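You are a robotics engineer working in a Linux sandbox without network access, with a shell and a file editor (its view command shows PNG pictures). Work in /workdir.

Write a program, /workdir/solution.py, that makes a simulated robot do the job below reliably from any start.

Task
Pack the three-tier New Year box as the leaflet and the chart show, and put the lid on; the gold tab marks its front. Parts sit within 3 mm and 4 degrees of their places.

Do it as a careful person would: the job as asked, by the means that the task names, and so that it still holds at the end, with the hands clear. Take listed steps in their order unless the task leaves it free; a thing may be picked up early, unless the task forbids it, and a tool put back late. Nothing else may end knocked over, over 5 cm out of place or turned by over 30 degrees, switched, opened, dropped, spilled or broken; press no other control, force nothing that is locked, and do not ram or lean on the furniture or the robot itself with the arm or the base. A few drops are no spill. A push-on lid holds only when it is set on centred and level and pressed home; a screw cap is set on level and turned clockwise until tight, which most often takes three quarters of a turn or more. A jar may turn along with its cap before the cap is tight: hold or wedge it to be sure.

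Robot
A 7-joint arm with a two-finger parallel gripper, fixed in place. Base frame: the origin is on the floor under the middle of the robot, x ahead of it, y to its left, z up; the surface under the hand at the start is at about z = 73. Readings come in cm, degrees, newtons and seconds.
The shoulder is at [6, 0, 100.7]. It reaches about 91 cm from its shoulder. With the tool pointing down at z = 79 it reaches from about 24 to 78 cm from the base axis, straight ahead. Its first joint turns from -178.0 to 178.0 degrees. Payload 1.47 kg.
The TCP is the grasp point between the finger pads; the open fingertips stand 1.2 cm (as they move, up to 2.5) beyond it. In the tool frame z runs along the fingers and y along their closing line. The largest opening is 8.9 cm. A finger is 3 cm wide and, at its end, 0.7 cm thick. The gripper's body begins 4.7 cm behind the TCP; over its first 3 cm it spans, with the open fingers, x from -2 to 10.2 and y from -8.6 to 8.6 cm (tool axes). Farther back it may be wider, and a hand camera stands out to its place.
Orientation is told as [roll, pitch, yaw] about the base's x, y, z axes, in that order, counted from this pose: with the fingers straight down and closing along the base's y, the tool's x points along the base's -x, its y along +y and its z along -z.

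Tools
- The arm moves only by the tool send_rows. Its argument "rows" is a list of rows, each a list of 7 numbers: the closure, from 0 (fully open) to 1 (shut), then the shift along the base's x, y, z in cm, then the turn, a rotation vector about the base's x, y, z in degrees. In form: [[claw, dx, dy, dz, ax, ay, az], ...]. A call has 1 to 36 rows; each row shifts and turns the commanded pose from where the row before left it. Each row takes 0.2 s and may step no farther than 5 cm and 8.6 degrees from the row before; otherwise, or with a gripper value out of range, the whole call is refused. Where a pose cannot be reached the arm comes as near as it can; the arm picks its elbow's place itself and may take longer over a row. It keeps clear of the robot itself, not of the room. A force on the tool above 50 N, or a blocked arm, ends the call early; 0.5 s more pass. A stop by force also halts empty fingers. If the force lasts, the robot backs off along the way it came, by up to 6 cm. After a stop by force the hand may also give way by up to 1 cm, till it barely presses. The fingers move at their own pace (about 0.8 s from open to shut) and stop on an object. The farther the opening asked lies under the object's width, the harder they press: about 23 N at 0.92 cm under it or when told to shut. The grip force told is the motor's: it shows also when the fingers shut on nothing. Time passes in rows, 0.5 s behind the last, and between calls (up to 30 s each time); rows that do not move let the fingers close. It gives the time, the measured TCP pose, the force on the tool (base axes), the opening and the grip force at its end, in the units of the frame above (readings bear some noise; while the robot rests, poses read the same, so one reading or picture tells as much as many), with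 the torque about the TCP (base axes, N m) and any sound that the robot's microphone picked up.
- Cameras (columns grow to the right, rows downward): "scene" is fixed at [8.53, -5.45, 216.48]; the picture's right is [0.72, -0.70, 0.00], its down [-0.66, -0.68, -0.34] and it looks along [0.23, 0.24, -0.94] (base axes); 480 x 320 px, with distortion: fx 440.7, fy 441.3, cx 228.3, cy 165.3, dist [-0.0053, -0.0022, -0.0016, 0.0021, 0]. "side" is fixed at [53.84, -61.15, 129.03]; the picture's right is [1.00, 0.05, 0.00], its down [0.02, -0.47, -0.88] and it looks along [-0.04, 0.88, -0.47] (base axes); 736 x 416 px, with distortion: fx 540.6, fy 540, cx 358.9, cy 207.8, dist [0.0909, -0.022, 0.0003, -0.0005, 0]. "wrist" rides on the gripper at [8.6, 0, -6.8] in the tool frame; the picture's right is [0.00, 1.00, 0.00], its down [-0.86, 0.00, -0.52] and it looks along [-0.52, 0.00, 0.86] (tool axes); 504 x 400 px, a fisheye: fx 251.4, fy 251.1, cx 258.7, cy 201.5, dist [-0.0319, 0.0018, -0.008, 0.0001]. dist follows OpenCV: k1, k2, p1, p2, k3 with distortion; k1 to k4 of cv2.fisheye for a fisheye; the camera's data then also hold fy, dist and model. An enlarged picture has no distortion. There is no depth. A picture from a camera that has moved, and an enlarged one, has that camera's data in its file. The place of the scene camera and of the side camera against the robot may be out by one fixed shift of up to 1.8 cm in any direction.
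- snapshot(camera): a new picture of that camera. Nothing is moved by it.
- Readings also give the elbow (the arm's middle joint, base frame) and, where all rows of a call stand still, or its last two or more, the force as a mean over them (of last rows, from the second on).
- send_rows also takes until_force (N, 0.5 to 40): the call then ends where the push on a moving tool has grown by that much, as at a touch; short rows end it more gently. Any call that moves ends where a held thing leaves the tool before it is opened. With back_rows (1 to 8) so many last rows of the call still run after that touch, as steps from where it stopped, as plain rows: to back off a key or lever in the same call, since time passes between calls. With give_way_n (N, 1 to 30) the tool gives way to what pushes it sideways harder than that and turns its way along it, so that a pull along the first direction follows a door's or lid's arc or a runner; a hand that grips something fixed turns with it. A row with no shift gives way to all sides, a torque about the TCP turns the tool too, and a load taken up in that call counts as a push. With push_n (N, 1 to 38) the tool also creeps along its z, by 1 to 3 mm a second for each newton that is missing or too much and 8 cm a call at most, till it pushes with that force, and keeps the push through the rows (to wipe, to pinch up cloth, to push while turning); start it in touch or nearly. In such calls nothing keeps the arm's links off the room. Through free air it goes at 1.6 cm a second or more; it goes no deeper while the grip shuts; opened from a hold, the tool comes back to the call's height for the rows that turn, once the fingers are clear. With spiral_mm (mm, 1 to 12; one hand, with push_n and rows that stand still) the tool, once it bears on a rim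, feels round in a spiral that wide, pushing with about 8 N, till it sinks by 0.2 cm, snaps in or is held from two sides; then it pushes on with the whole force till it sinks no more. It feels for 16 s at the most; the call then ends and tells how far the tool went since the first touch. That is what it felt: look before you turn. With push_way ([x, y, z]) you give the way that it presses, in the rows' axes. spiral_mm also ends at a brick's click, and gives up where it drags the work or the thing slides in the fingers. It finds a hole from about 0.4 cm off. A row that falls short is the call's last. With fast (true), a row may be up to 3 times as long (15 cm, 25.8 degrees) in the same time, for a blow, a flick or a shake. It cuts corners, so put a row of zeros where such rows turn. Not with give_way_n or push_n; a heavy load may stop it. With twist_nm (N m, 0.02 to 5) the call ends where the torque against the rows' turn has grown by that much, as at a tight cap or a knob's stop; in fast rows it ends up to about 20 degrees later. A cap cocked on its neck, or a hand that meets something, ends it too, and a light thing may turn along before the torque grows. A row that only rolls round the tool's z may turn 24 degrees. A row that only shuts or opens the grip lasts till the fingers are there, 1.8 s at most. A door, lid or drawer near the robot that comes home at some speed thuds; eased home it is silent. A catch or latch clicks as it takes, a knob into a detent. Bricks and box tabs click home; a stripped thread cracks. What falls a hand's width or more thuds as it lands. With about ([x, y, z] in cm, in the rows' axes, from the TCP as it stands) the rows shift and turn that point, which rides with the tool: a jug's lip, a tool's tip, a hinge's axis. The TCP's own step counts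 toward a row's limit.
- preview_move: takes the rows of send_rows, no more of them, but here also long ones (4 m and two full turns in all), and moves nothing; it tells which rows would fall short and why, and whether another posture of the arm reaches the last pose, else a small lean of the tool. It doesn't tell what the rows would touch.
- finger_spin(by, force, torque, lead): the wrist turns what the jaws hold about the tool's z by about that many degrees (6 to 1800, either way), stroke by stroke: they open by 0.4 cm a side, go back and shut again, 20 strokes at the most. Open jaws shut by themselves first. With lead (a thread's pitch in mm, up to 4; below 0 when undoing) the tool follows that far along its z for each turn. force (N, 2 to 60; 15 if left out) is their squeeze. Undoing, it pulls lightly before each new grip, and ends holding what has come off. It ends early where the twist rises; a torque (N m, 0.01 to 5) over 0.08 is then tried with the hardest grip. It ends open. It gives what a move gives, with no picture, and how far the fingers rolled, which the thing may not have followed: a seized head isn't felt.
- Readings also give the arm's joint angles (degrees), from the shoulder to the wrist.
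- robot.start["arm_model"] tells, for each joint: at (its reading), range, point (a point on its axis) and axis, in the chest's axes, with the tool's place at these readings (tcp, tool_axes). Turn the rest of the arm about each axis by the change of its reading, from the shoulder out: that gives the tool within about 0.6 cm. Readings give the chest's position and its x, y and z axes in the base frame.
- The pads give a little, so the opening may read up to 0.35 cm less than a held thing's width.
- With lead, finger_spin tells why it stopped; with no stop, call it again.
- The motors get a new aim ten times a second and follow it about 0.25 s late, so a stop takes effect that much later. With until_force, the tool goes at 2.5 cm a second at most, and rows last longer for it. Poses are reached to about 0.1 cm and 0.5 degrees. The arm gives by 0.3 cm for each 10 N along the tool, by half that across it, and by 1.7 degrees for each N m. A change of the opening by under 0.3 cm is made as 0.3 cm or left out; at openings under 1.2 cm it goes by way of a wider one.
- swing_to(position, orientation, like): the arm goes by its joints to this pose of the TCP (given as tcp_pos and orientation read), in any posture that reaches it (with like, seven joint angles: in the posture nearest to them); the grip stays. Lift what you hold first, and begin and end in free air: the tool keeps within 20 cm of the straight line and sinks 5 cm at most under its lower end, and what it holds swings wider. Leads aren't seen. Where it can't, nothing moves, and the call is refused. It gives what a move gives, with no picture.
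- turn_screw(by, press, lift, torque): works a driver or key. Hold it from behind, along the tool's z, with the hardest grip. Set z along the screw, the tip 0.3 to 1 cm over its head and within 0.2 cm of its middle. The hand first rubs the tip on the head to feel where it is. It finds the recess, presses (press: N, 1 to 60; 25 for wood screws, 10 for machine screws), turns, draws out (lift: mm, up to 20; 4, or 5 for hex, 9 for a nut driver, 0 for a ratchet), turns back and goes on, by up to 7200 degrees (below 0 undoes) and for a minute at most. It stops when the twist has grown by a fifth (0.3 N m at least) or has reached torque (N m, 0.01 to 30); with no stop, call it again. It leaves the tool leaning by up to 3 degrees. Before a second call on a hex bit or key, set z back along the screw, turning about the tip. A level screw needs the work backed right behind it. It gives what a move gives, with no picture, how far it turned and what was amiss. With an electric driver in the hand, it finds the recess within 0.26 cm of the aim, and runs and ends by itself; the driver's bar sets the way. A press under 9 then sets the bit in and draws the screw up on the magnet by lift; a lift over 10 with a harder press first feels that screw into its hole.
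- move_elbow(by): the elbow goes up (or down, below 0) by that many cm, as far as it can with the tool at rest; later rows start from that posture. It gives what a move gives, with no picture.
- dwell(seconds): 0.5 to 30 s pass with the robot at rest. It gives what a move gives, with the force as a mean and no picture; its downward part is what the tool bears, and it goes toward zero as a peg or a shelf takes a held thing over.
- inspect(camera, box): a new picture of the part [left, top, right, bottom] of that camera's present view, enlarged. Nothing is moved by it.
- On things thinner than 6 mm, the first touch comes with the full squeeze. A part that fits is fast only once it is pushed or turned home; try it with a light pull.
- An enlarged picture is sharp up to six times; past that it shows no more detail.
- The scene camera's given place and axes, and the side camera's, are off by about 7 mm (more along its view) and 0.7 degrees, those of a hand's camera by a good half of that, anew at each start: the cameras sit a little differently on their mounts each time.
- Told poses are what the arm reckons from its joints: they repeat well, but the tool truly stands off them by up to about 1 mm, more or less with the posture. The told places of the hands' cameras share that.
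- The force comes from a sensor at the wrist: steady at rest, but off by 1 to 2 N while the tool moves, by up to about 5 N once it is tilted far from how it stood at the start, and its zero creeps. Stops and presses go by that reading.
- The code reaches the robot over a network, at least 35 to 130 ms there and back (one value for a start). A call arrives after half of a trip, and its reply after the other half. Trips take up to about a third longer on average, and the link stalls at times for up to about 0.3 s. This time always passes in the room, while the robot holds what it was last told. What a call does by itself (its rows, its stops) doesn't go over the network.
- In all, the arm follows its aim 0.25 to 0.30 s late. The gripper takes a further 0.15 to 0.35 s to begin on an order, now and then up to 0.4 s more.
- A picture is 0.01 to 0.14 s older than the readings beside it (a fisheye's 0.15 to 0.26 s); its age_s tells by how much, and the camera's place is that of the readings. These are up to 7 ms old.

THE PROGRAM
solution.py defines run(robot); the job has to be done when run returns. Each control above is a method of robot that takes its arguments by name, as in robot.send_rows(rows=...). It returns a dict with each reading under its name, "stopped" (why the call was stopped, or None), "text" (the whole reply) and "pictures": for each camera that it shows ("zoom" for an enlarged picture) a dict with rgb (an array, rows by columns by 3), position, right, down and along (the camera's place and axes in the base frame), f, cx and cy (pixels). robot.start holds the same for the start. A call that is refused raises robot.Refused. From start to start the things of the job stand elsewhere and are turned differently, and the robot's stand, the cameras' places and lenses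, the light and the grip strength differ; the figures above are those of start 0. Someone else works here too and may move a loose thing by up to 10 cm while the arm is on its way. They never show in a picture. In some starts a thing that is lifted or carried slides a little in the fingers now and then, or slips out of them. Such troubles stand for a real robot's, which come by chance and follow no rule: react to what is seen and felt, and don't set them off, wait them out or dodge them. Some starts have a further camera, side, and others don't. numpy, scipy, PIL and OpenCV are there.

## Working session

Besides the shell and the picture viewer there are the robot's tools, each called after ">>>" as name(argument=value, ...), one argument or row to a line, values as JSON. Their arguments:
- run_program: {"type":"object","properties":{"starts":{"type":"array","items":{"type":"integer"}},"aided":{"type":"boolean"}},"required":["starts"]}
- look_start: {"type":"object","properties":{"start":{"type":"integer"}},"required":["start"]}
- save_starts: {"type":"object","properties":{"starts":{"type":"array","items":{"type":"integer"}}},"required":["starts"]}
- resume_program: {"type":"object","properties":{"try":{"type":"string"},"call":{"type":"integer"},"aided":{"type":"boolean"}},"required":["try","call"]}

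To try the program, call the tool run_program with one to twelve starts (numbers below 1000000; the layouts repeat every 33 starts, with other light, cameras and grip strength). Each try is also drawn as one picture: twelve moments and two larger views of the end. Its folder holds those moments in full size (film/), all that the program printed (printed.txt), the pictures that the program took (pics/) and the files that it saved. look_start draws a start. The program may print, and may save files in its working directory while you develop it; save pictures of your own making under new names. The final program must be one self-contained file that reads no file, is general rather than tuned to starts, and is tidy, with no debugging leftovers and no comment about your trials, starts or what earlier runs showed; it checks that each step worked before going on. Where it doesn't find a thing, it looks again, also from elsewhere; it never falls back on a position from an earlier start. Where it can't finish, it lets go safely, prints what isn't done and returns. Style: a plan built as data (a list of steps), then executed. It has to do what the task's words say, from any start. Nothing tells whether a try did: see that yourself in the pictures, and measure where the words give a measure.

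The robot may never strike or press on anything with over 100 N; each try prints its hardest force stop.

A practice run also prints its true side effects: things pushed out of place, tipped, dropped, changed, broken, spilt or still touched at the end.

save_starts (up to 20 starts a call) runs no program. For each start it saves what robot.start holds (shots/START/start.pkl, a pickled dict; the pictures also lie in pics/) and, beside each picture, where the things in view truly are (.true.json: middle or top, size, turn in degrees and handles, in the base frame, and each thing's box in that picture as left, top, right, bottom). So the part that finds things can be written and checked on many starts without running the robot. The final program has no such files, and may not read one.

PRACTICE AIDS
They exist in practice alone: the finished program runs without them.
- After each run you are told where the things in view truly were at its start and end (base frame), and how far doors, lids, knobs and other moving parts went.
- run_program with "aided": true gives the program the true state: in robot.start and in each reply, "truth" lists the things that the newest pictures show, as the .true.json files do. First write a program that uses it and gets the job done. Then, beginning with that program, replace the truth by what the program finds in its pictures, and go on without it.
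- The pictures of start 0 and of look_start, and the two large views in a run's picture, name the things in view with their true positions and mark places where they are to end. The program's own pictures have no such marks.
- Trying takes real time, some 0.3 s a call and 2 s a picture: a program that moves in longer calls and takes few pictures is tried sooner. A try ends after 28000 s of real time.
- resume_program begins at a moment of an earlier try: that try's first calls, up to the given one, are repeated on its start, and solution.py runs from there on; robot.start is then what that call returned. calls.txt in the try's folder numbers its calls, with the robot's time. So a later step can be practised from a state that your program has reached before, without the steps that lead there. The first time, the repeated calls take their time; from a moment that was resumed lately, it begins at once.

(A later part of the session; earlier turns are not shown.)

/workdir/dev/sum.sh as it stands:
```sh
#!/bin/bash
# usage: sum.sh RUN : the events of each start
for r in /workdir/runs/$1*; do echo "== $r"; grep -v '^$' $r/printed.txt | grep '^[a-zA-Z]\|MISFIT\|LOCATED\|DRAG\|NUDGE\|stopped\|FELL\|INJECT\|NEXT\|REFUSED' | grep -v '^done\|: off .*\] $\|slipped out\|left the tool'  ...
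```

>>> run_program(
  starts=[109,110,111,112,113,114,115,116,117,118,119,120],
  aided=true,
)

```text
start 109: the program ran to its end; ended at 1083 s after 530 calls; force stops 0; side effects: none; picture: runs/036_start109/film.png
truly, at the start (base frame, cm): footed bottom tier middle [42.0, 37.8, 76.5], turned -44.0 degrees; lacquer tier middle [21.0, 47.5, 75.9], turned -46.0 degrees; lacquer tier middle [36.8, 59.8, 75.9], turned -53.0 degrees; lacquer lid middle [23.2, 74.8, 74.6], turned -51.0 degrees; long divider middle [12.7, 64.0, 75.6], turned -42.0 degrees; long divider middle [10.7, 61.8, 75.6], turned -42.0 degrees; long divider middle [8.7, 59.6, 75.6], turned -42.0 degrees; long divider middle [6.6, 57.3, 75.6], turned -42.0 degrees; long divider middle [4.6, 55.1, 75.6], turned -42.0 degrees; short divider middle [2.4, 53.0, 75.6], turned -42.0 degrees; taro cup middle [60.4, 43.5, 74.8], turned 123.0 degrees; carrot cup middle [36.8, 21.1, 74.8], turned -89.0 degrees; lotus root cup middle [49.7, 51.8, 74.8], turned -167.0 degrees; kelp roll cup middle [83.9, 5.5, 74.8], turned -16.0 degrees; black bean cup middle [69.3, -2.7, 75.3], turned 2.0 degrees; chestnut cup middle [51.4, 4.4, 74.8], turned -178.0 degrees
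truly, at the end (base frame, cm): footed bottom tier middle [42.0, 37.8, 76.5], turned -44.0 degrees; lacquer tier middle [42.2, 38.1, 82.3], turned -45.0 degrees; lacquer tier middle [42.2, 38.2, 87.5], turned -45.0 degrees; lacquer lid middle [42.2, 38.2, 91.4], turned -45.0 degrees; long divider middle [42.3, 38.1, 76.9], turned -45.0 degrees; long divider middle [42.2, 38.2, 87.3], turned -45.0 degrees; long divider middle [42.2, 38.2, 82.1], turned -45.0 degrees; long divider middle [42.3, 38.1, 76.9], turned -134.0 degrees; long divider middle [42.3, 38.2, 82.1], turned -135.0 degrees; short divider middle [39.9, 35.9, 87.3], turned 46.0 degrees; taro cup middle [42.2, 43.6, 76.9], turned 169.0 degrees; carrot cup middle [47.7, 38.1, 76.9], turned -120.0 degrees; lotus root cup middle [37.0, 38.1, 76.9], turned -167.0 degrees; kelp roll cup middle [42.4, 32.8, 76.9], turned 0.0 degrees; black bean cup middle [42.2, 43.5, 82.1], turned 148.0 degrees; chestnut cup middle [47.6, 38.1, 82.1], turned -177.0 degrees

start 110: the program ran to its end; ended at 1347 s after 660 calls; force stops 0; side effects: none; picture: runs/036_start110/film.png
truly, at the start (base frame, cm): footed bottom tier middle [48.7, 38.0, 76.5], turned -133.0 degrees; lacquer tier middle [25.9, 32.5, 75.9], turned 132.0 degrees; lacquer tier middle [36.3, 56.0, 75.9], turned -37.0 degrees; lacquer lid middle [20.5, 74.6, 74.6], turned 134.0 degrees; long divider middle [11.5, 62.9, 75.6], turned -36.0 degrees; long divider middle [9.7, 60.4, 75.6], turned -36.0 degrees; long divider middle [8.0, 58.0, 75.6], turned -36.0 degrees; long divider middle [6.2, 55.6, 75.6], turned -36.0 degrees; long divider middle [4.4, 53.2, 75.6], turned -36.0 degrees; short divider middle [2.5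, 50.9, 75.6], turned -36.0 degrees; taro cup middle [75.6, -9.7, 74.8], turned 41.0 degrees; carrot cup middle [48.6, 8.5, 75.8], turned 117.0 degrees; lotus root cup middle [73.1, 12.2, 75.8], turned -86.0 degrees; kelp roll cup middle [71.4, 3.5, 75.8], turned -133.0 degrees; black bean cup middle [43.2, 4.1, 74.8], turned 130.0 degrees; chestnut cup middle [38.6, 24.4, 74.8], turned 8.0 degrees
truly, at the end (base frame, cm): footed bottom tier middle [48.7, 38.0, 76.5], turned -133.0 degrees; lacquer tier middle [49.1, 37.7, 82.3], turned 137.0 degrees; lacquer tier middle [49.1, 37.9, 87.5], turned -43.0 degrees; lacquer lid middle [49.1, 37.9, 91.4], turned 137.0 degrees; long divider middle [49.0, 37.6, 76.9], turned -133.0 degrees; long divider middle [49.1, 37.8, 87.3], turned -133.0 degrees; long divider middle [49.1, 37.7, 82.1], turned -133.0 degrees; long divider middle [49.0, 37.7, 76.9], turned 137.0 degrees; long divider middle [49.1, 37.7, 82.1], turned 137.0 degrees; short divider middle [46.7, 40.0, 87.3], turned -44.0 degrees; taro cup middle [54.4, 37.8, 76.9], turned 58.0 degrees; carrot cup middle [49.3, 32.4, 76.9], turned 104.0 degrees; lotus root cup middle [49.1, 43.0, 76.9], turned -100.0 degrees; kelp roll cup middle [43.9, 37.5, 76.9], turned -131.0 degrees; black bean cup middle [54.4, 37.9, 82.1], turned 132.0 degrees; chestnut cup middle [49.4, 32.4, 82.1], turned -96.0 degrees

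start 111: the program ran to its end; ended at 1050 s after 511 calls; force stops 0; side effects: none; picture: runs/036_start111/film.png
truly, at the start (base frame, cm): footed bottom tier middle [41.1, 11.2, 76.5], turned -97.0 degrees; lacquer tier middle [42.3, 33.9, 75.9], turned 88.0 degrees; lacquer tier middle [60.9, 31.4, 75.9], turned 174.0 degrees; lacquer lid middle [62.2, 52.6, 74.6], turned -92.0 degrees; long divider middle [50.1, 54.1, 75.6], turned -89.0 degrees; long divider middle [47.1, 54.1, 75.6], turned -89.0 degrees; long divider middle [44.1, 54.0, 75.6], turned -89.0 degrees; long divider middle [41.1, 54.0, 75.6], turned -89.0 degrees; long divider middle [38.1, 54.0, 75.6], turned -89.0 degrees; short divider middle [35.1, 54.2, 75.6], turned -89.0 degrees; taro cup middle [69.0, -27.0, 74.8], turned -3.0 degrees; carrot cup middle [68.9, 2.5, 74.8], turned 93.0 degrees; lotus root cup middle [56.4, 12.4, 74.8], turned -89.0 degrees; kelp roll cup middle [34.3, -24.8, 74.8], turned 30.0 degrees; black bean cup middle [57.0, -21.7, 75.8], turned 58.0 degrees; chestnut cup middle [58.7, -7.4, 75.8], turned 65.0 degrees
truly, at the end (base frame, cm): footed bottom tier middle [41.1, 11.3, 76.5], turned -97.0 degrees; lacquer tier middle [41.5, 11.3, 82.3], turned 83.0 degrees; lacquer tier middle [41.4, 11.3, 87.5], turned 173.0 degrees; lacquer lid middle [41.5, 11.4, 91.4], turned 173.0 degrees; long divider middle [41.5, 11.3, 76.9], turned -97.0 degrees; long divider middle [41.5, 11.3, 87.3], turned -97.0 degrees; long divider middle [41.5, 11.3, 82.1], turned -97.0 degrees; long divider middle [41.5, 11.3, 76.9], turned 173.0 degrees; long divider middle [41.4, 11.3, 82.1], turned 173.0 degrees; short divider middle [38.3, 11.7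, 87.3], turned -8.0 degrees; taro cup middle [45.7, 14.6, 76.9], turned 94.0 degrees; carrot cup middle [44.8, 7.1, 76.9], turned 131.0 degrees; lotus root cup middle [38.4, 15.5, 76.9], turned -67.0 degrees; kelp roll cup middle [37.4, 8.1, 76.9], turned 113.0 degrees; black bean cup middle [45.8, 14.7, 82.1], turned 125.0 degrees; chestnut cup middle [44.8, 7.1, 82.1], turned 117.0 degrees

start 112: the program ran to its end; ended at 1230 s after 580 calls; force stops 0; side effects: none; picture: runs/036_start112/film.png
truly, at the start (base frame, cm): footed bottom tier middle [45.0, 39.4, 76.5], turned -42.0 degrees; lacquer tier middle [20.5, 46.3, 75.9], turned -38.0 degrees; lacquer tier middle [35.8, 58.8, 75.9], turned -47.0 degrees; lacquer lid middle [19.8, 74.9, 74.6], turned -37.0 degrees; long divider middle [11.9, 64.0, 75.6], turned -45.0 degrees; long divider middle [9.8, 61.9, 75.6], turned -45.0 degrees; long divider middle [7.7, 59.8, 75.6], turned -45.0 degrees; long divider middle [5.5, 57.7, 75.6], turned -45.0 degrees; long divider middle [3.4, 55.6, 75.6], turned -45.0 degrees; short divider middle [1.1, 53.6, 75.6], turned -45.0 degrees; taro cup middle [63.6, -5.8, 75.5], turned -127.0 degrees; carrot cup middle [70.3, 20.3, 75.8], turned -68.0 degrees; lotus root cup middle [34.0, 27.1, 74.8], turned -104.0 degrees; kelp roll cup middle [78.5, 14.3, 75.8], turned 64.0 degrees; black bean cup middle [80.2, 3.1, 74.8], turned -64.0 degrees; chestnut cup middle [43.2, 14.6, 75.4], turned -50.0 degrees
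truly, at the end (base frame, cm): footed bottom tier middle [45.1, 39.4, 76.5], turned -42.0 degrees; lacquer tier middle [45.3, 39.7, 82.3], turned -42.0 degrees; lacquer tier middle [45.4, 39.6, 87.5], turned -42.0 degrees; lacquer lid middle [45.4, 39.6, 91.4], turned -42.0 degrees; long divider middle [45.3, 39.8, 76.9], turned 138.0 degrees; long divider middle [45.4, 39.7, 87.3], turned 138.0 degrees; long divider middle [45.4, 39.6, 82.1], turned 138.0 degrees; long divider middle [45.3, 39.7, 76.9], turned -132.0 degrees; long divider middle [45.3, 39.6, 82.1], turned -132.0 degrees; short divider middle [43.3, 37.3, 87.3], turned 48.0 degrees; taro cup middle [45.1, 45.2, 76.9], turned -48.0 degrees; carrot cup middle [50.7, 40.0, 76.9], turned -80.0 degrees; lotus root cup middle [40.0, 39.6, 76.9], turned -55.0 degrees; kelp roll cup middle [45.7, 34.5, 76.9], turned 67.0 degrees; black bean cup middle [45.0, 45.0, 82.1], turned 45.0 degrees; chestnut cup middle [50.8, 39.9, 82.1], turned -92.0 degrees

start 113: the program ran to its end; ended at 1249 s after 653 calls; force stops 0; side effects: none; picture: runs/036_start113/film.png
truly, at the start (base frame, cm): footed bottom tier middle [51.7, -4.3, 76.5], turned -92.0 degrees; lacquer tier middle [35.1, 17.1, 75.9], turned -91.0 degrees; lacquer tier middle [56.0, 18.3, 75.9], turned -76.0 degrees; lacquer lid middle [57.7, 41.2, 74.6], turned 167.0 degrees; long divider middle [44.3, 37.9, 75.6], turned -87.0 degrees; long divider middle [41.3, 37.8, 75.6], turned -87.0 degrees; long divider middle [38.3, 37.6, 75.6], turned -87.0 degrees; long divider middle [35.3, 37.4, 75.6], turned -87.0 degrees; long divider middle [32.3, 37.3, 75.6], turned -87.0 degrees; short divider middle [29.3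, 37.3, 75.6], turned -87.0 degrees; taro cup middle [50.3, -28.8, 75.8], turned 14.0 degrees; carrot cup middle [68.1, -18.3, 74.8], turned -72.0 degrees; lotus root cup middle [35.5, -21.1, 75.8], turned 99.0 degrees; kelp roll cup middle [66.0, -45.0, 74.8], turned 51.0 degrees; black bean cup middle [33.1, -5.1, 74.8], turned -59.0 degrees; chestnut cup middle [28.5, -16.0, 74.8], turned 164.0 degrees
truly, at the end (base frame, cm): footed bottom tier middle [50.2, -3.7, 76.5], turned -88.0 degrees; lacquer tier middle [50.6, -3.8, 82.3], turned -88.0 degrees; lacquer tier middle [50.5, -3.9, 87.5], turned -88.0 degrees; lacquer lid middle [50.5, -3.8, 91.4], turned 92.0 degrees; long divider middle [50.6, -3.7, 76.9], turned 92.0 degrees; long divider middle [50.6, -3.9, 87.3], turned 92.0 degrees; long divider middle [50.6, -3.8, 82.1], turned 92.0 degrees; long divider middle [50.6, -3.7, 76.9], turned -178.0 degrees; long divider middle [50.6, -3.8, 82.1], turned -178.0 degrees; short divider middle [47.3, -4.1, 87.3], turned 1.0 degrees; taro cup middle [54.3, 0.1, 76.9], turned 96.0 degrees; carrot cup middle [54.5, -7.4, 76.9], turned -55.0 degrees; lotus root cup middle [46.8, -0.1, 76.9], turned 175.0 degrees; kelp roll cup middle [47.1, -7.7, 76.9], turned 53.0 degrees; black bean cup middle [54.2, 0.1, 82.1], turned -42.0 degrees; chestnut cup middle [54.5, -7.5, 82.1], turned 150.0 degrees

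start 114: the program ran to its end; ended at 1456 s after 715 calls; force stops 0; side effects: none; picture: runs/036_start114/film.png
truly, at the start (base frame, cm): footed bottom tier middle [54.6, 10.8, 76.5], turned -93.0 degrees; lacquer tier middle [42.3, 30.1, 75.9], turned -89.0 degrees; lacquer tier middle [62.5, 31.9, 75.9], turned -78.0 degrees; lacquer lid middle [63.7, 53.4, 74.6], turned -2.0 degrees; long divider middle [51.2, 55.1, 75.6], turned -79.0 degrees; long divider middle [48.2, 54.6, 75.6], turned -79.0 degrees; long divider middle [45.3, 54.0, 75.6], turned -79.0 degrees; long divider middle [42.3, 53.5, 75.6], turned -79.0 degrees; long divider middle [39.4, 52.9, 75.6], turned -79.0 degrees; short divider middle [36.4, 52.6, 75.6], turned -79.0 degrees; taro cup middle [46.5, -8.2, 75.8], turned 78.0 degrees; carrot cup middle [56.2, -10.3, 75.8], turned 142.0 degrees; lotus root cup middle [35.0, 13.6, 74.8], turned 96.0 degrees; kelp roll cup middle [36.9, -17.9, 74.8], turned 61.0 degrees; black bean cup middle [69.4, 5.1, 74.8], turned -112.0 degrees; chestnut cup middle [31.2, -5.8, 74.8], turned -138.0 degrees
truly, at the end (base frame, cm): footed bottom tier middle [54.6, 11.1, 76.5], turned -93.0 degrees; lacquer tier middle [55.0, 11.2, 82.3], turned -93.0 degrees; lacquer tier middle [54.9, 11.3, 87.5], turned -93.0 degrees; lacquer lid middle [54.9, 11.3, 91.4], turned -93.0 degrees; long divider middle [55.0, 11.1, 76.9], turned -93.0 degrees; long divider middle [55.0, 11.2, 87.3], turned -93.0 degrees; long divider middle [55.1, 11.2, 82.1], turned -93.0 degrees; long divider middle [55.0, 11.0, 76.9], turned 177.0 degrees; long divider middle [55.1, 11.2, 82.1], turned 176.0 degrees; short divider middle [51.8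, 11.4, 87.3], turned -4.0 degrees; taro cup middle [59.0, 14.6, 76.9], turned 135.0 degrees; carrot cup middle [58.7, 7.1, 76.9], turned -162.0 degrees; lotus root cup middle [51.6, 15.1, 76.9], turned 78.0 degrees; kelp roll cup middle [51.1, 7.5, 76.9], turned 137.0 degrees; black bean cup middle [59.2, 14.7, 82.1], turned -71.0 degrees; chestnut cup middle [58.6, 7.2, 82.1], turned -84.0 degrees

start 115: the program ran to its end; ended at 1003 s after 508 calls; force stops 0; side effects: none; picture: runs/036_start115/film.png
truly, at the start (base frame, cm): footed bottom tier middle [47.6, 41.0, 76.5], turned 44.0 degrees; lacquer tier middle [22.4, 44.5, 75.9], turned -47.0 degrees; lacquer tier middle [35.5, 57.4, 75.9], turned -52.0 degrees; lacquer lid middle [18.3, 75.7, 74.6], turned 44.0 degrees; long divider middle [12.3, 66.6, 75.6], turned -44.0 degrees; long divider middle [10.2, 64.5, 75.6], turned -44.0 degrees; long divider middle [8.1, 62.3, 75.6], turned -44.0 degrees; long divider middle [6.0, 60.1, 75.6], turned -44.0 degrees; long divider middle [4.0, 58.0, 75.6], turned -44.0 degrees; short divider middle [1.7, 55.9, 75.6], turned -44.0 degrees; taro cup middle [51.4, 2.9, 74.8], turned 133.0 degrees; carrot cup middle [40.5, 26.6, 74.8], turned 51.0 degrees; lotus root cup middle [31.5, 29.5, 74.8], turned 129.0 degrees; kelp roll cup middle [56.4, 14.3, 75.8], turned 11.0 degrees; black bean cup middle [63.6, 27.7, 75.8], turned 170.0 degrees; chestnut cup middle [58.6, -2.4, 74.8], turned -73.0 degrees
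truly, at the end (base frame, cm): footed bottom tier middle [47.6, 41.0, 76.5], turned 44.0 degrees; lacquer tier middle [47.4, 41.4, 82.3], turned -46.0 degrees; lacquer tier middle [47.5, 41.4, 87.5], turned -46.0 degrees; lacquer lid middle [47.5, 41.3, 91.4], turned 44.0 degrees; long divider middle [47.3, 41.4, 76.9], turned -137.0 degrees; long divider middle [47.5, 41.4, 87.3], turned -137.0 degrees; long divider middle [47.5, 41.4, 82.1], turned -136.0 degrees; long divider middle [47.3, 41.3, 76.9], turned -47.0 degrees; long divider middle [47.4, 41.4, 82.1], turned -47.0 degrees; short divider middle [49.8, 39.0, 87.3], turned 133.0 degrees; taro cup middle [42.1, 41.6, 76.9], turned -139.0 degrees; carrot cup middle [47.4, 46.7, 76.9], turned 95.0 degrees; lotus root cup middle [47.2, 36.0, 76.9], turned 83.0 degrees; kelp roll cup middle [52.8, 41.2, 76.9], turned 9.0 degrees; black bean cup middle [42.2, 41.5, 82.1], turned -131.0 degrees; chestnut cup middle [47.6, 46.7, 82.1], turned 15.0 degrees

start 116: the program ran to its end; ended at 1100 s after 547 calls; force stops 0; side effects: none; picture: runs/036_start116/film.png
truly, at the start (base frame, cm): footed bottom tier middle [59.3, 5.3, 76.5], turned -89.0 degrees; lacquer tier middle [46.9, 26.0, 75.9], turned 168.0 degrees; lacquer tier middle [65.8, 26.0, 75.9], turned -90.0 degrees; lacquer lid middle [68.3, 43.6, 74.6], turned -180.0 degrees; long divider middle [55.0, 48.8, 75.6], turned -82.0 degrees; long divider middle [52.0, 48.4, 75.6], turned -82.0 degrees; long divider middle [49.0, 48.0, 75.6], turned -82.0 degrees; long divider middle [46.0, 47.6, 75.6], turned -82.0 degrees; long divider middle [43.1, 47.2, 75.6], turned -82.0 degrees; short divider middle [40.1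, 47.0, 75.6], turned -82.0 degrees; taro cup middle [48.7, -8.2, 75.8], turned 110.0 degrees; carrot cup middle [59.8, -35.2, 75.8], turned -27.0 degrees; lotus root cup middle [40.0, -9.3, 74.8], turned 156.0 degrees; kelp roll cup middle [76.7, -17.3, 74.8], turned -151.0 degrees; black bean cup middle [59.9, -28.0, 75.8], turned 86.0 degrees; chestnut cup middle [41.8, 5.3, 74.8], turned -48.0 degrees
truly, at the end (base frame, cm): footed bottom tier middle [59.3, 5.3, 76.5], turned -89.0 degrees; lacquer tier middle [59.6, 5.5, 87.5], turned -179.0 degrees; lacquer tier middle [59.7, 5.4, 82.3], turned -89.0 degrees; lacquer lid middle [59.7, 5.5, 91.4], turned -179.0 degrees; long divider middle [59.8, 5.3, 76.9], turned -89.0 degrees; long divider middle [59.7, 5.5, 87.3], turned -89.0 degrees; long divider middle [59.7, 5.4, 82.1], turned -89.0 degrees; long divider middle [59.8, 5.3, 76.9], turned -179.0 degrees; long divider middle [59.7, 5.4, 82.1], turned -179.0 degrees; short divider middle [56.5, 5.4, 87.3], turned 1.0 degrees; taro cup middle [63.5, 9.2, 76.9], turned 156.0 degrees; carrot cup middle [63.7, 1.6, 76.9], turned 79.0 degrees; lotus root cup middle [56.0, 9.0, 76.9], turned -144.0 degrees; kelp roll cup middle [56.2, 1.5, 76.9], turned -90.0 degrees; black bean cup middle [63.4, 9.2, 82.1], turned 162.0 degrees; chestnut cup middle [63.6, 1.7, 82.1], turned -62.0 degrees

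start 117: the program ran to its end; ended at 1587 s after 678 calls; force stops 0; side effects: none; picture: runs/036_start117/film.png
truly, at the start (base frame, cm): footed bottom tier middle [40.7, 35.1, 76.5], turned -45.0 degrees; lacquer tier middle [17.2, 40.6, 75.9], turned -52.0 degrees; lacquer tier middle [31.3, 55.4, 75.9], turned 135.0 degrees; lacquer lid middle [18.6, 67.4, 74.6], turned -45.0 degrees; long divider middle [7.6, 61.8, 75.6], turned -37.0 degrees; long divider middle [5.8, 59.4, 75.6], turned -37.0 degrees; long divider middle [4.0, 57.0, 75.6], turned -37.0 degrees; long divider middle [2.1, 54.6, 75.6], turned -37.0 degrees; long divider middle [0.3, 52.3, 75.6], turned -37.0 degrees; short divider middle [-1.7, 50.0, 75.6], turned -37.0 degrees; taro cup middle [43.5, 18.8, 75.8], turned 64.0 degrees; carrot cup middle [38.8, 10.8, 74.8], turned -34.0 degrees; lotus root cup middle [52.2, 12.5, 75.8], turned 85.0 degrees; kelp roll cup middle [75.7, 22.5, 74.8], turned -19.0 degrees; black bean cup middle [53.0, 45.0, 74.8], turned -116.0 degrees; chestnut cup middle [32.5, 20.5, 74.8], turned -31.0 degrees
truly, at the end (base frame, cm): footed bottom tier middle [40.7, 35.1, 76.5], turned -45.0 degrees; lacquer tier middle [41.0, 35.5, 82.3], turned -45.0 degrees; lacquer tier middle [41.0, 35.6, 87.5], turned 135.0 degrees; lacquer lid middle [18.6, 67.4, 74.6], turned -45.0 degrees; long divider middle [6.6, 60.2, 75.0], turned -38.0 degrees; long divider middle [41.0, 35.5, 82.1], turned -45.0 degrees; long divider middle [41.0, 35.4, 76.9], turned -45.0 degrees; long divider middle [41.0, 35.4, 76.9], turned -135.0 degrees; long divider middle [41.0, 35.5, 82.1], turned -135.0 degrees; short divider middle [-1.9, 49.8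, 75.6], turned -38.0 degrees; taro cup middle [40.9, 40.8, 76.9], turned 94.0 degrees; carrot cup middle [46.4, 35.4, 76.9], turned -50.0 degrees; lotus root cup middle [35.7, 35.5, 76.9], turned 160.0 degrees; kelp roll cup middle [41.1, 30.2, 76.9], turned -19.0 degrees; black bean cup middle [41.0, 40.9, 82.1], turned -72.0 degrees; chestnut cup middle [46.4, 35.5, 82.1], turned -32.0 degrees

start 118: the program ran to its end; ended at 1567 s after 726 calls; force stops 0; side effects: none; picture: runs/036_start118/film.png
truly, at the start (base frame, cm): footed bottom tier middle [51.4, 0.9, 76.5], turned -178.0 degrees; lacquer tier middle [40.1, 20.1, 75.9], turned -91.0 degrees; lacquer tier middle [63.8, 24.4, 75.9], turned 94.0 degrees; lacquer lid middle [61.5, 50.9, 74.6], turned -178.0 degrees; long divider middle [49.4, 42.0, 75.6], turned -84.0 degrees; long divider middle [46.5, 41.6, 75.6], turned -84.0 degrees; long divider middle [43.5, 41.3, 75.6], turned -84.0 degrees; long divider middle [40.5, 41.0, 75.6], turned -84.0 degrees; long divider middle [37.5, 40.7, 75.6], turned -84.0 degrees; short divider middle [34.5, 40.5, 75.6], turned -84.0 degrees; taro cup middle [76.0, -19.6, 74.8], turned 103.0 degrees; carrot cup middle [45.5, -30.9, 75.8], turned -170.0 degrees; lotus root cup middle [60.8, -33.2, 75.8], turned 132.0 degrees; kelp roll cup middle [59.7, -15.2, 75.8], turned 78.0 degrees; black bean cup middle [52.9, -22.9, 75.8], turned -43.0 degrees; chestnut cup middle [68.4, -21.2, 74.8], turned -84.0 degrees
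truly, at the end (base frame, cm): footed bottom tier middle [51.4, 0.9, 76.5], turned -178.0 degrees; lacquer tier middle [51.5, 0.5, 82.3], turned -88.0 degrees; lacquer tier middle [51.6, 0.6, 87.5], turned 92.0 degrees; lacquer lid middle [51.6, 0.5, 91.4], turned -178.0 degrees; long divider middle [51.6, 0.5, 87.3], turned 2.0 degrees; long divider middle [51.5, 0.5, 82.1], turned -178.0 degrees; long divider middle [51.4, 0.5, 76.9], turned -178.0 degrees; long divider middle [51.4, 0.5, 76.9], turned 91.0 degrees; long divider middle [51.5, 0.4, 82.1], turned 92.0 degrees; short divider middle [51.5, 3.8, 87.3], turned -88.0 degrees; taro cup middle [55.3, -3.2, 76.9], turned 89.0 degrees; carrot cup middle [47.8, -3.5, 76.9], turned -167.0 degrees; lotus root cup middle [55.2, 4.4, 76.9], turned -118.0 degrees; kelp roll cup middle [47.7, 4.1, 76.9], turned 139.0 degrees; black bean cup middle [55.4, -3.2, 82.1], turned -56.0 degrees; chestnut cup middle [47.9, -3.4, 82.1], turned -116.0 degrees

start 119: the program ran to its end; ended at 1203 s after 621 calls; force stops 0; side effects: none; picture: runs/036_start119/film.png
truly, at the start (base frame, cm): footed bottom tier middle [49.8, -10.9, 76.5], turned -88.0 degrees; lacquer tier middle [35.7, 9.6, 75.9], turned -81.0 degrees; lacquer tier middle [57.1, 9.7, 75.9], turned -80.0 degrees; lacquer lid middle [60.7, 36.3, 74.6], turned -177.0 degrees; long divider middle [47.9, 28.1, 75.6], turned -90.0 degrees; long divider middle [44.9, 28.1, 75.6], turned -90.0 degrees; long divider middle [41.9, 28.1, 75.6], turned -90.0 degrees; long divider middle [38.9, 28.1, 75.6], turned -90.0 degrees; long divider middle [35.9, 28.1, 75.6], turned -90.0 degrees; short divider middle [32.9, 28.3, 75.6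], turned -90.0 degrees; taro cup middle [42.1, -24.8, 75.8], turned 160.0 degrees; carrot cup middle [66.7, -60.7, 74.8], turned -1.0 degrees; lotus root cup middle [30.9, -11.8, 74.8], turned -56.0 degrees; kelp roll cup middle [29.8, -37.4, 74.8], turned 108.0 degrees; black bean cup middle [51.6, -49.5, 75.8], turned 69.0 degrees; chestnut cup middle [54.6, -41.0, 75.8], turned 169.0 degrees
truly, at the end (base frame, cm): footed bottom tier middle [49.8, -10.9, 76.5], turned -88.0 degrees; lacquer tier middle [50.2, -11.0, 87.5], turned -89.0 degrees; lacquer tier middle [50.2, -11.0, 82.3], turned -89.0 degrees; lacquer lid middle [50.3, -11.1, 91.4], turned -179.0 degrees; long divider middle [50.2, -10.9, 76.9], turned 92.0 degrees; long divider middle [50.3, -11.1, 87.3], turned 91.0 degrees; long divider middle [50.2, -11.0, 82.1], turned 91.0 degrees; long divider middle [50.2, -10.9, 76.9], turned -178.0 degrees; long divider middle [50.2, -11.0, 82.1], turned -178.0 degrees; short divider middle [47.1, -11.1, 87.3], turned 1.0 degrees; taro cup middle [53.9, -7.2, 76.9], turned 171.0 degrees; carrot cup middle [54.2, -14.6, 76.9], turned 33.0 degrees; lotus root cup middle [46.3, -7.3, 76.9], turned -69.0 degrees; kelp roll cup middle [46.6, -14.8, 76.9], turned 125.0 degrees; black bean cup middle [53.9, -7.2, 82.1], turned 13.0 degrees; chestnut cup middle [54.1, -14.7, 82.1], turned 170.0 degrees

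start 120: the program ran to its end; ended at 154 s after 86 calls; force stops 0; side effects: none; picture: runs/036_start120/film.png
truly, at the start (base frame, cm): footed bottom tier middle [56.7, 12.6, 76.5], turned -89.0 degrees; lacquer tier middle [43.0, 31.4, 75.9], turned -93.0 degrees; lacquer tier middle [62.0, 31.4, 75.9], turned -89.0 degrees; lacquer lid middle [60.3, 52.7, 74.6], turned -93.0 degrees; long divider middle [48.3, 51.4, 75.6], turned -95.0 degrees; long divider middle [45.3, 51.6, 75.6], turned -95.0 degrees; long divider middle [42.3, 51.9, 75.6], turned -95.0 degrees; long divider middle [39.3, 52.1, 75.6], turned -95.0 degrees; long divider middle [36.3, 52.3, 75.6], turned -95.0 degrees; short divider middle [33.3, 52.8, 75.6], turned -95.0 degrees; taro cup middle [61.1, -17.3, 75.8], turned 159.0 degrees; carrot cup middle [72.5, -9.7, 74.8], turned -174.0 degrees; lotus root cup middle [37.2, 11.2, 74.8], turned 72.0 degrees; kelp roll cup middle [57.2, -43.5, 74.8], turned -19.0 degrees; black bean cup middle [35.5, -0.9, 74.8], turned 95.0 degrees; chestnut cup middle [33.9, -21.6, 74.8], turned -130.0 degrees
truly, at the end (base frame, cm): footed bottom tier middle [56.7, 12.6, 76.5], turned -89.0 degrees; lacquer tier middle [43.0, 31.4, 75.9], turned -93.0 degrees; lacquer tier middle [62.0, 31.4, 75.9], turned -89.0 degrees; lacquer lid middle [60.3, 52.7, 74.6], turned -93.0 degrees; long divider middle [48.3, 51.4, 75.6], turned -95.0 degrees; long divider middle [45.3, 51.6, 75.6], turned -95.0 degrees; long divider middle [42.3, 51.9, 75.6], turned -95.0 degrees; long divider middle [39.3, 52.1, 75.6], turned -95.0 degrees; long divider middle [36.3, 52.3, 75.6], turned -95.0 degrees; short divider middle [33.3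, 52.8, 75.6], turned -95.0 degrees; taro cup middle [61.1, -17.3, 75.8], turned 159.0 degrees; carrot cup middle [72.5, -9.7, 74.8], turned -174.0 degrees; lotus root cup middle [37.2, 11.2, 74.8], turned 72.0 degrees; kelp roll cup middle [57.2, -43.5, 74.8], turned -19.0 degrees; black bean cup middle [35.5, -0.9, 74.8], turned 95.0 degrees; chestnut cup middle [33.9, -21.6, 74.8], turned -130.0 degrees
```

```bash
cd /workdir && dev/sum.sh 036 190
```

```text
== /workdir/runs/036_start109
   [177] NEXT kelp roll: w 4.55 open 7.0 pick [83.29  5.55 76.43] up [ 0.34  0.   -0.94] -> place [61.32  8.25 76.47] up [ 0.34  0.   -0.94] part up [0. 0. 1.]
   [222] NEXT black bean: w 4.55 open 7.0 pick [69.57 -3.04 77.01] up [-0.34 -0.01 -0.94] -> place [61.75 26.5  76.59] up [ 0.  0. -1.] part up [0. 0. 1.]
   [240] NEXT green bean: w 4.55 open 7.0 pick [72.59 33.13 76.57] up [ 0.17  0.   -0.98] -> place [61.53  8.38 76.56] up [ 0.17  0.   -0.98] part up [0. 0. 1.]
real time 1165 s, cpu 58 s, 531 calls
== /workdir/runs/036_start110
green bean: the green bean is not where it was
   [218] NEXT green bean: w 4.55 open 7.0 pick [87.09 13.15 76.32] up [ 0.5   0.   -0.87] -> place [58.63 20.39 76.33] up [ 0.5   0.   -0.87] part up [0. 0. 1.]
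   [278] FELL BACK second crossing divider True
   [357] NEXT salmon roe: w 4.55 open 7.0 pick [53.35 -0.54 77.11] up [ 0.12  0.02 -0.99] -> place [59.47 20.87 76.56] up [-0.17  0.   -0.98] part up [0. 0. 1.]
   [512] LOCATED fish cake middle [38.15 11.16 74.93] up [-0.  0. -1.] score 0.55 truth None
   [512] NEXT fish cake: w 4.55 open 7.0 pick [38.86 11.31 76.78] up [-0.5   0.   -0.87] -> place [57.78 19.9  76.51] up [ 0.77  0.   -0.64] part up [-0.98  0.   -0.17]
fish cake: the fish cake is not where it was
   [570] LOCATED fish cake middle [68.16 42.66 75.38] up [ 0.97 -0.    0.25] score 0.22 truth None
   [582] LOCATED fish cake middle [58.97 20.55 76.36] up [ 1. -0. -0.] score 0.43 truth None
   [582] NEXT fish cake: w 4.55 open 7.0 pick [59.66 20.94 77.61] up [-0.5  -0.   -0.87] -> place [58.51 20.32 76.72] up [ 0.62  0.   -0.79] part up [-0.37  0.    0.93]
real time 1492 s, cpu 149 s, 661 calls
== /workdir/runs/036_start111
   [392] send_rows stopped: stopped in row 3: the arm was blocked (arm near the robot's body); the commanded pose is now the measured one at [37.38, 11.86, 96.22] F [-0.1, 0.0, 0.3] M [0.02,
short divider: the arm stopped in row 3: the arm was blocked (arm near the robot's body); the commanded pose is now the measured one
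   [392] NEXT short divider: w 0.4 open 1.5 pick [37.36 11.86 96.32] up [ 0.04  0.   -1.  ] -> place [ 51.5 -13.5  77.6] up [ 0.  0. -1.] part up [0. 0. 1.]
   [420] NEXT prawn tray: w 4.6 open 7.0 pick [ 62.82 -37.86  76.85] up [ 0.09 -0.06 -0.99] -> place [ 52.5  -28.25  76.18] up [ 0.  0. -1.] part up [0. 0. 1.]
real time 1108 s, cpu 44 s, 512 calls
== /workdir/runs/036_start112
   [126] NEXT taro: w 4.55 open 7.0 pick [63.21 -6.39 77.22] up [ 0.38 -0.18 -0.91] -> place [51.5  15.   76.59] up [ 0.  0. -1.] part up [0. 0. 1.]
   [197] NEXT kelp roll: w 4.55 open 7.0 pick [78.24 14.28 77.67] up [ 0.17  0.   -0.98] -> place [51.28 14.88 76.56] up [ 0.17  0.   -0.98] part up [0. 0. 1.]
   [242] NEXT black bean: w 4.55 open 7.0 pick [79.9   3.09 76.58] up [ 0.17  0.   -0.98] -> place [51.28 14.88 76.56] up [ 0.17  0.   -0.98] part up [0. 0. 1.]
   [260] NEXT chestnut: w 4.55 open 7.0 pick [43.07 14.51 77.14] up [ 0.05 -0.   -1.  ] -> place [67.24 12.25 76.47] up [-0.34  0.   -0.94] part up [0. 0. 1.]
   [278] NEXT green bean: w 4.55 open 7.0 pick [72.   31.58 76.62] up [ 0.17  0.   -0.98] -> place [66.5   2.5  76.56] up [ 0.17  0.   -0.98] part up [0. 0. 1.]
real time 1340 s, cpu 71 s, 581 calls
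== /workdir/runs/036_start113
taro: the taro is not where it was
   [206] NEXT kelp roll: w 4.55 open 7.0 pick [ 65.72 -44.8   76.64] up [ 0.17  0.   -0.98] -> place [ 44.03 -34.38  76.56] up [ 0.17  0.   -0.98] part up [0. 0. 1.]
   [251] NEXT egg roll: w 4.55 open 7.0 pick [ 59.73 -55.54  76.54] up [ 0.34  0.   -0.94] -> place [ 43.82 -34.25  76.47] up [ 0.34  0.   -0.94] part up [0. 0. 1.]
middle tier: the middle tier does not go in
middle tier: the fingers did not get hold of the middle tier
real time 1402 s, cpu 56 s, 654 calls
== /workdir/runs/036_start114
first lower divider: the first lower divider does not go in
   [113] NEXT first lower divider: w 0.4 open 1.5 pick [54.89  9.9  85.84] up [-0.03 -0.01 -1.  ] -> place [ 50.8  -23.36  77.6 ] up [ 0.  0. -1.] part up [0. 0. 1.]
first lower divider: the fingers did not get hold of the first lower divider
   [143] FELL BACK first lower divider False
   [157] LOCATED first lower divider middle [ 52.77 -21.84  74.34] up [ 0. -1. -0.] score 0.48 truth ([52.8, -21.8, 74.2], 90)
   [157] NEXT first lower divider: w 3.6 open 5.0 pick [ 50.49 -21.23  77.46] up [ 0.71 -0.   -0.71] -> place [50.53  7.54 84.85] up [-0.66 -0.   -0.75] part up [-1.   -0.07  0.  ]
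   [169] NEXT first lower divider: w 0.4 open 3.0 pick [47.43 10.59 87.02] up [-0.7   0.07 -0.71] -> place [ 47.81 -22.56  77.7 ] up [ 0.71 -0.   -0.71] part up [0. 0. 1.]
   [187] FELL BACK first lower divider True
   [201] FELL BACK first lower divider False
   [215] LOCATED first lower divider middle [ 52.82 -18.79  75.75] up [0.   0.15 0.99] score 0.37 truth ([52.8, -19.1, 75.8], 0)
   [215] NEXT first lower divider: w 0.4 open 3.0 pick [ 56.75 -19.37  78.23] up [ 0.   -0.15 -0.99] -> place [ 56.08 -24.77  77.3 ] up [ 0.  0. -1.] part up [0. 0. 1.]
   [232] FELL BACK first lower divider True
   [264] FELL BACK first crossing divider True
chestnut: the chestnut is not where it was
short divider: the short divider is not where it was
   [565] FELL BACK short divider False
   [579] LOCATED short divider middle [36.89 52.69 75.82] up [0.   0.12 0.99] score 0.42 truth ([36.8, 52.7, 75.6], 171)
   [579] NEXT short divider: w 0.4 open 3.0 pick [36.81 54.9  78.3 ] up [ 0.   -0.12 -0.99] -> place [ 60.2  -31.25  77.3 ] up [ 0.  0. -1.] part up [0. 0. 1.]
   [596] FELL BACK short divider True
real time 1629 s, cpu 134 s, 716 calls
== /workdir/runs/036_start115
   [210] NEXT green bean: w 4.55 open 7.0 pick [85.74  9.42 76.32] up [ 0.5   0.   -0.87] -> place [49.88 19.39 76.33] up [ 0.5   0.   -0.87] part up [0. 0. 1.]
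lid: the fingers did not get hold of the lid
real time 1088 s, cpu 46 s, 509 calls
== /workdir/runs/036_start116
   [173] NEXT kelp roll: w 4.55 open 7.0 pick [ 76.48 -17.32  76.63] up [ 0.17  0.   -0.98] -> place [ 54.03 -20.88  76.56] up [ 0.17  0.   -0.98] part up [0. 0. 1.]
   [218] NEXT prawn tray: w 4.6 open 7.0 pick [ 43.66 -32.22  76.85] up [ 0.07 -0.2  -0.98] -> place [ 51.25 -25.25  76.18] up [ 0.  0. -1.] part up [0. 0. 1.]
   [238] NEXT salmon roe: w 4.55 open 7.0 pick [ 77.15 -29.32  76.41] up [ 0.34  0.   -0.94] -> place [ 54.57 -15.    76.47] up [ 0.34  0.   -0.94] part up [0. 0. 1.]
   [258] NEXT egg roll: w 4.55 open 7.0 pick [ 66.63 -46.6   76.39] up [ 0.34  0.   -0.94] -> place [43.   -1.82 76.47] up [ 0.34  0.   -0.94] part up [0. 0. 1.]
real time 1188 s, cpu 61 s, 548 calls
== /workdir/runs/036_start117
   [96] FELL BACK first lower divider False
   [112] LOCATED first lower divider middle [ 7.04 60.8  76.17] up [ 0.01 -0.98 -0.21] score 0.27 truth ([6.9, 60.7, 75.5], 66)
   [124] LOCATED first lower divider middle [ 7.04 60.84 76.18] up [ 0.05 -0.93 -0.36] score 0.24 truth ([6.9, 60.7, 75.5], 66)
   [136] LOCATED first lower divider middle [ 7.01 60.91 75.95] up [ 0.01 -0.94 -0.34] score 0.24 truth ([6.9, 60.7, 75.5], 66)
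   [148] LOCATED first lower divider middle [ 7.02 60.84 76.09] up [ 0.01 -0.98 -0.21] score 0.25 truth ([6.9, 60.7, 75.5], 66)
   [160] LOCATED first lower divider middle [ 7.04 60.82 76.07] up [ 0.02 -0.97 -0.22] score 0.24 truth ([6.9, 60.7, 75.5], 66)
   [211] LOCATED first lower divider middle [ 7.   60.84 76.18] up [ 0.01 -0.98 -0.22] score 0.25 truth ([6.9, 60.7, 75.5], 66)
   [344] NEXT kelp roll: w 4.55 open 7.0 pick [75.43 22.39 76.65] up [ 0.17  0.   -0.98] -> place [63.53 18.13 76.56] up [ 0.17  0.   -0.98] part up [0. 0. 1.]
   [389] NEXT prawn tray: w 4.6 open 7.0 pick [55.62 -5.08 76.86] up [ 0.1  -0.   -0.99] -> place [63.75 12.25 76.18] up [ 0.  0. -1.] part up [0. 0. 1.]
   [406] NEXT fish cake: w 4.55 open 7.0 pick [66.54 28.08 77.15] up [-0.05  0.01 -1.  ] -> place [60.51 20.5  76.47] up [ 0.34  0.   -0.94] part up [0. 0. 1.]
   [435] NEXT second lower divider: w 0.4 open 1.5 pick [ 4.52 60.35 79.25] up [ 0.  0. -1.] -> place [54.06 22.06 78.45] up [ 0.  0. -1.] part up [0. 0. 1.]
   [451] FELL BACK second lower divider False
   [465] LOCATED second lower divider middle [52.94 20.81 75.24] up [ 0. -0.  1.] score 0.35 truth ([53.0, 20.9, 75.8], 0)
   [606] NEXT third lower divider: w 3.6 open 5.0 pick [ 3.13 62.99 79.33] up [-0.55  0.22 -0.81] -> place [46.71 35.88 97.32] up [ 0.78 -0.   -0.63] part up [-1.    0.06  0.  ]
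third lower divider: the third lower divider is not where it was
   [616] FELL BACK third lower divider True
third lower divider: the third lower divider is not where it was
   [626] FELL BACK third lower divider True
third lower divider: the third lower divider is not where it was
   [636] FELL BACK third lower divider True
third lower divider: the fingers did not get hold of the third lower divider
   [648] FELL BACK third lower divider True
third lower divider: the fingers did not get hold of the third lower divider
   [660] FELL BACK third lower divider True
third lower divider: the fingers did not get hold of the third lower divider
   [672] FELL BACK third lower divider True
third lower divider: the fingers did not get hold of the third lower divider
Stopped: the fingers did not get hold of the third lower divider. Not done: top tier: divider from left to right; top tier: short divider in the front half; top tier: prawns; top tier: fish 
real time 1807 s, cpu 368 s, 679 calls
== /workdir/runs/036_start118
   [96] FELL BACK first lower divider False
   [110] LOCATED first lower divider middle [48.45 41.8  75.91] up [ 0.01 -0.9  -0.44] score 0.38 truth ([48.1, 41.8, 75.5], 65)
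   [151] NEXT taro: w 4.55 open 7.0 pick [ 75.77 -19.61  76.63] up [ 0.17  0.   -0.98] -> place [ 44.28 -18.88  76.56] up [ 0.17  0.   -0.98] part up [0. 0. 1.]
lotus root: the lotus root is not where it was
   [267] NEXT egg roll: w 4.55 open 7.0 pick [ 60.18 -50.55  76.68] up [ 0.17  0.   -0.98] -> place [ 44.28 -18.88  76.56] up [ 0.17  0.   -0.98] part up [0. 0. 1.]
   [296] NEXT second lower divider: w 0.4 open 1.5 pick [46.34 43.08 79.25] up [ 0.  0. -1.] -> place [ 55.45 -39.14  78.45] up [ 0.  0. -1.] part up [0. 0. 1.]
   [312] FELL BACK second lower divider True
   [326] FELL BACK second lower divider False
   [340] LOCATED second lower divider middle [ 54.12 -31.03  74.29] up [ 0. -1. -0.] score 0.50 truth ([54.1, -31.0, 74.2], 90)
   [340] NEXT second lower divider: w 3.6 open 5.0 pick [ 49.82 -30.05  77.47] up [ 0.57 -0.   -0.82] -> place [47.    3.89 92.12] up [-0.77 -0.01 -0.63] part up [1.   0.08 0.01]
   [365] NEXT second lower divider: w 0.4 open 3.0 pick [43.92  6.77 95.01] up [-0.7   0.07 -0.71] -> place [ 51.65 -38.12  77.7 ] up [ 0.71 -0.   -0.71] part up [0. 0. 1.]
second lower divider: the second lower divider is not where it was
   [369] FELL BACK second lower divider False
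   [383] LOCATED second lower divider middle [43.81  4.2  92.79] up [ 1. -0. -0.] score 0.34 truth ([43.9, 4.1, 92.4], 90)
   [383] NEXT second lower divider: w 0.4 open 3.0 pick [43.74  6.94 95.32] up [-0.57 -0.   -0.82] -> place [ 51.55 -38.09  77.54] up [ 0.82 -0.   -0.57] part up [0. 0. 1.]
   [401] FELL BACK second lower divider True
   [432] FELL BACK second crossing divider True
   [555] DRAG third lower divider (array([49.25, 41.88, 79.04]), array([ 0.,  0., -1.]), array([1.04, 1.08, 0.  ])) 7 s
third lower divider: the fingertips did not come down on the third lower divider
   [566] FELL BACK third lower divider False
   [580] LOCATED third lower divider middle [47.75 41.73 75.15] up [ 0. -1. -0.] score 0.50 truth ([47.7, 41.8, 75.0], 90)
   [580] NEXT third lower divider: w 3.6 open 5.0 pick [47.49 43.97 78.33] up [-0.57  0.   -0.82] -> place [55.58  4.2  95.21] up [ 0.78 -0.01 -0.62] part up [ 1.   -0.06  0.01]
   [592] NEXT third lower divider: w 0.4 open 3.0 pick [58.66  7.04 95.31] up [-0.56 -0.06 -0.82] -> place [ 51.55 -38.09  77.54] up [ 0.82 -0.   -0.57] part up [0. 0. 1.]
   [608] FELL BACK third lower divider True
real time 1723 s, cpu 186 s, 727 calls
== /workdir/runs/036_start119
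   [164] NEXT carrot: w 4.55 open 7.0 pick [ 65.98 -59.99  76.01] up [ 0.64  0.   -0.77] -> place [ 49.58 -29.    76.13] up [ 0.64  0.   -0.77] part up [0. 0. 1.]
   [251] NEXT prawn tray: w 4.6 open 7.0 pick [ 31.05 -50.33  76.75] up [-0.04 -0.11 -0.99] -> place [ 47.   -30.75  76.18] up [ 0.  0. -1.] part up [0. 0. 1.]
   [271] NEXT salmon roe: w 4.55 open 7.0 pick [ 33.45 -23.29  77.29] up [ 0.09  0.01 -1.  ] -> place [ 41.75 -48.43  76.47] up [-0.34  0.   -0.94] part up [0. 0. 1.]
   [291] NEXT fish cake: w 4.55 open 7.0 pick [ 64.19 -43.65  76.65] up [ 0.17  0.   -0.98] -> place [65.25 -8.25 76.56] up [ 0.17  0.   -0.98] part up [0. 0. 1.]
black bean: the black bean is not where it was
real time 1280 s, cpu 67 s, 622 calls
== /workdir/runs/036_start120
Stopped: the arm fell short of its goal. Not done: find the parts; bottom tier: divider from left to right; bottom tier: divider from front to back; bottom tier: taro; bottom tier: carrot; b
real time 179 s, cpu 22 s, 87 calls
```

```bash
cd /workdir && grep -v '^$' runs/036_start120/printed.txt | cut -c1-200 | tail -50
```

```text
   [46] calibrate 0.96 [ 0.16  0.12 -0.93  0.37  0.4   0.21] [57.08 12.62 80.  ] 1.2
   [48] measure Tier : at [61.99 31.4  78.82] yaw 0.6 tilt 0.3 d [-0.1  -0.25  0.02] sup 1.00
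   [50] measure Tier : at [42.98 31.34 78.92] yaw -2.8 tilt 0.3 d [-0.12 -0.32  0.12] sup 1.00
   [52] measure Lid : at [60.36 52.69 74.25] yaw 86.5 tilt 1.7 d [-0.21 -0.03  0.1 ] sup 0.84
   [54] measure Rack : at [40.84 51.96 77.4 ] yaw -94.7 tilt 0.0 d [0.45 0.02 0.  ] sup 0.94
   [56] measure Tray : at [ 43.31 -32.94  76.12] yaw 135.0 tilt 3.2 d [-0.05  0.09 -0.08] sup 0.99
   [58] measure Cup : at [ 40.15 -13.01  75.86] yaw 0.0 tilt 0.0 d [-0.2  -0.17 -0.24] sup 0.91
       [('salmon roe', 0.06), ('carrot', 0.53)]
   [60] measure Cup : at [47.68 -8.8  76.46] yaw 0.0 tilt 0.0 d [-0.17  0.04  0.36] sup 0.78
       [('fish cake', 0.17), ('black bean', 0.67)]
   [62] measure Cup : at [54.27 -3.81 75.85] yaw 0.0 tilt 0.0 d [-0.33  0.03 -0.25] sup 0.86
       [('egg roll', 0.1), ('kelp roll', 0.72)]
   [64] measure Cup : at [35.46 -0.84 75.51] yaw 0.0 tilt 0.0 d [-0.38  0.   -0.59] sup 0.81
       [('black bean', 0.08), ('kelp roll', 0.66)]
   [66] measure Cup : at [37.16 11.2  75.4 ] yaw 0.0 tilt 0.0 d [-0.19 -0.21 -0.7 ] sup 0.75
       [('lotus root', 0.05), ('taro', 0.57)]
   [68] measure Cup : at [ 57.32 -43.54  75.56] yaw 0.0 tilt 0.0 d [-0.03  0.05 -0.54] sup 0.76
       [('kelp roll', 0.11), ('black bean', 0.61)]
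   [70] measure Cup : at [72.54 -9.74 75.39] yaw 0.0 tilt 0.0 d [-0.06 -0.15 -0.71] sup 0.85
       [('carrot', 0.03), ('salmon roe', 0.51)]
   [72] measure Cup : at [ 33.91 -21.59  75.42] yaw 0.0 tilt 0.0 d [-0.18  0.   -0.68] sup 0.88
       [('chestnut', 0.05), ('green bean', 0.79)]
   [74] measure Cup : at [ 61.1  -17.33  76.46] yaw 0.0 tilt 0.0 d [0.   0.01 0.36] sup 0.89
       [('taro', 0.12), ('lotus root', 0.64)]
   [76] measure Cup : at [ 88.23 -24.94  76.53] yaw -2.2 tilt 24.0 d [-0.62 -0.59  0.43] sup 0.63
       [('taro', 9.0), ('carrot', 9.0)]
   [78] measure Cup : at [89.75  2.64 76.69] yaw 0.0 tilt 0.0 d [-0.35 -0.77  0.59] sup 0.55
       [('taro', 9.0), ('carrot', 9.0)]
   [80] measure Cup : at [84.02  2.31 76.36] yaw 0.0 tilt 24.0 d [-0.32 -0.35  0.26] sup 0.60
       [('taro', 9.0), ('carrot', 9.0)]
Stopped: the arm fell short of its goal. Not done: find the parts; bottom tier: divider from left to right; bottom tier: divider from front to back; bottom tier: taro; bottom tier: carrot; bottom tier
real time 179 s, cpu 22 s, 87 calls
```

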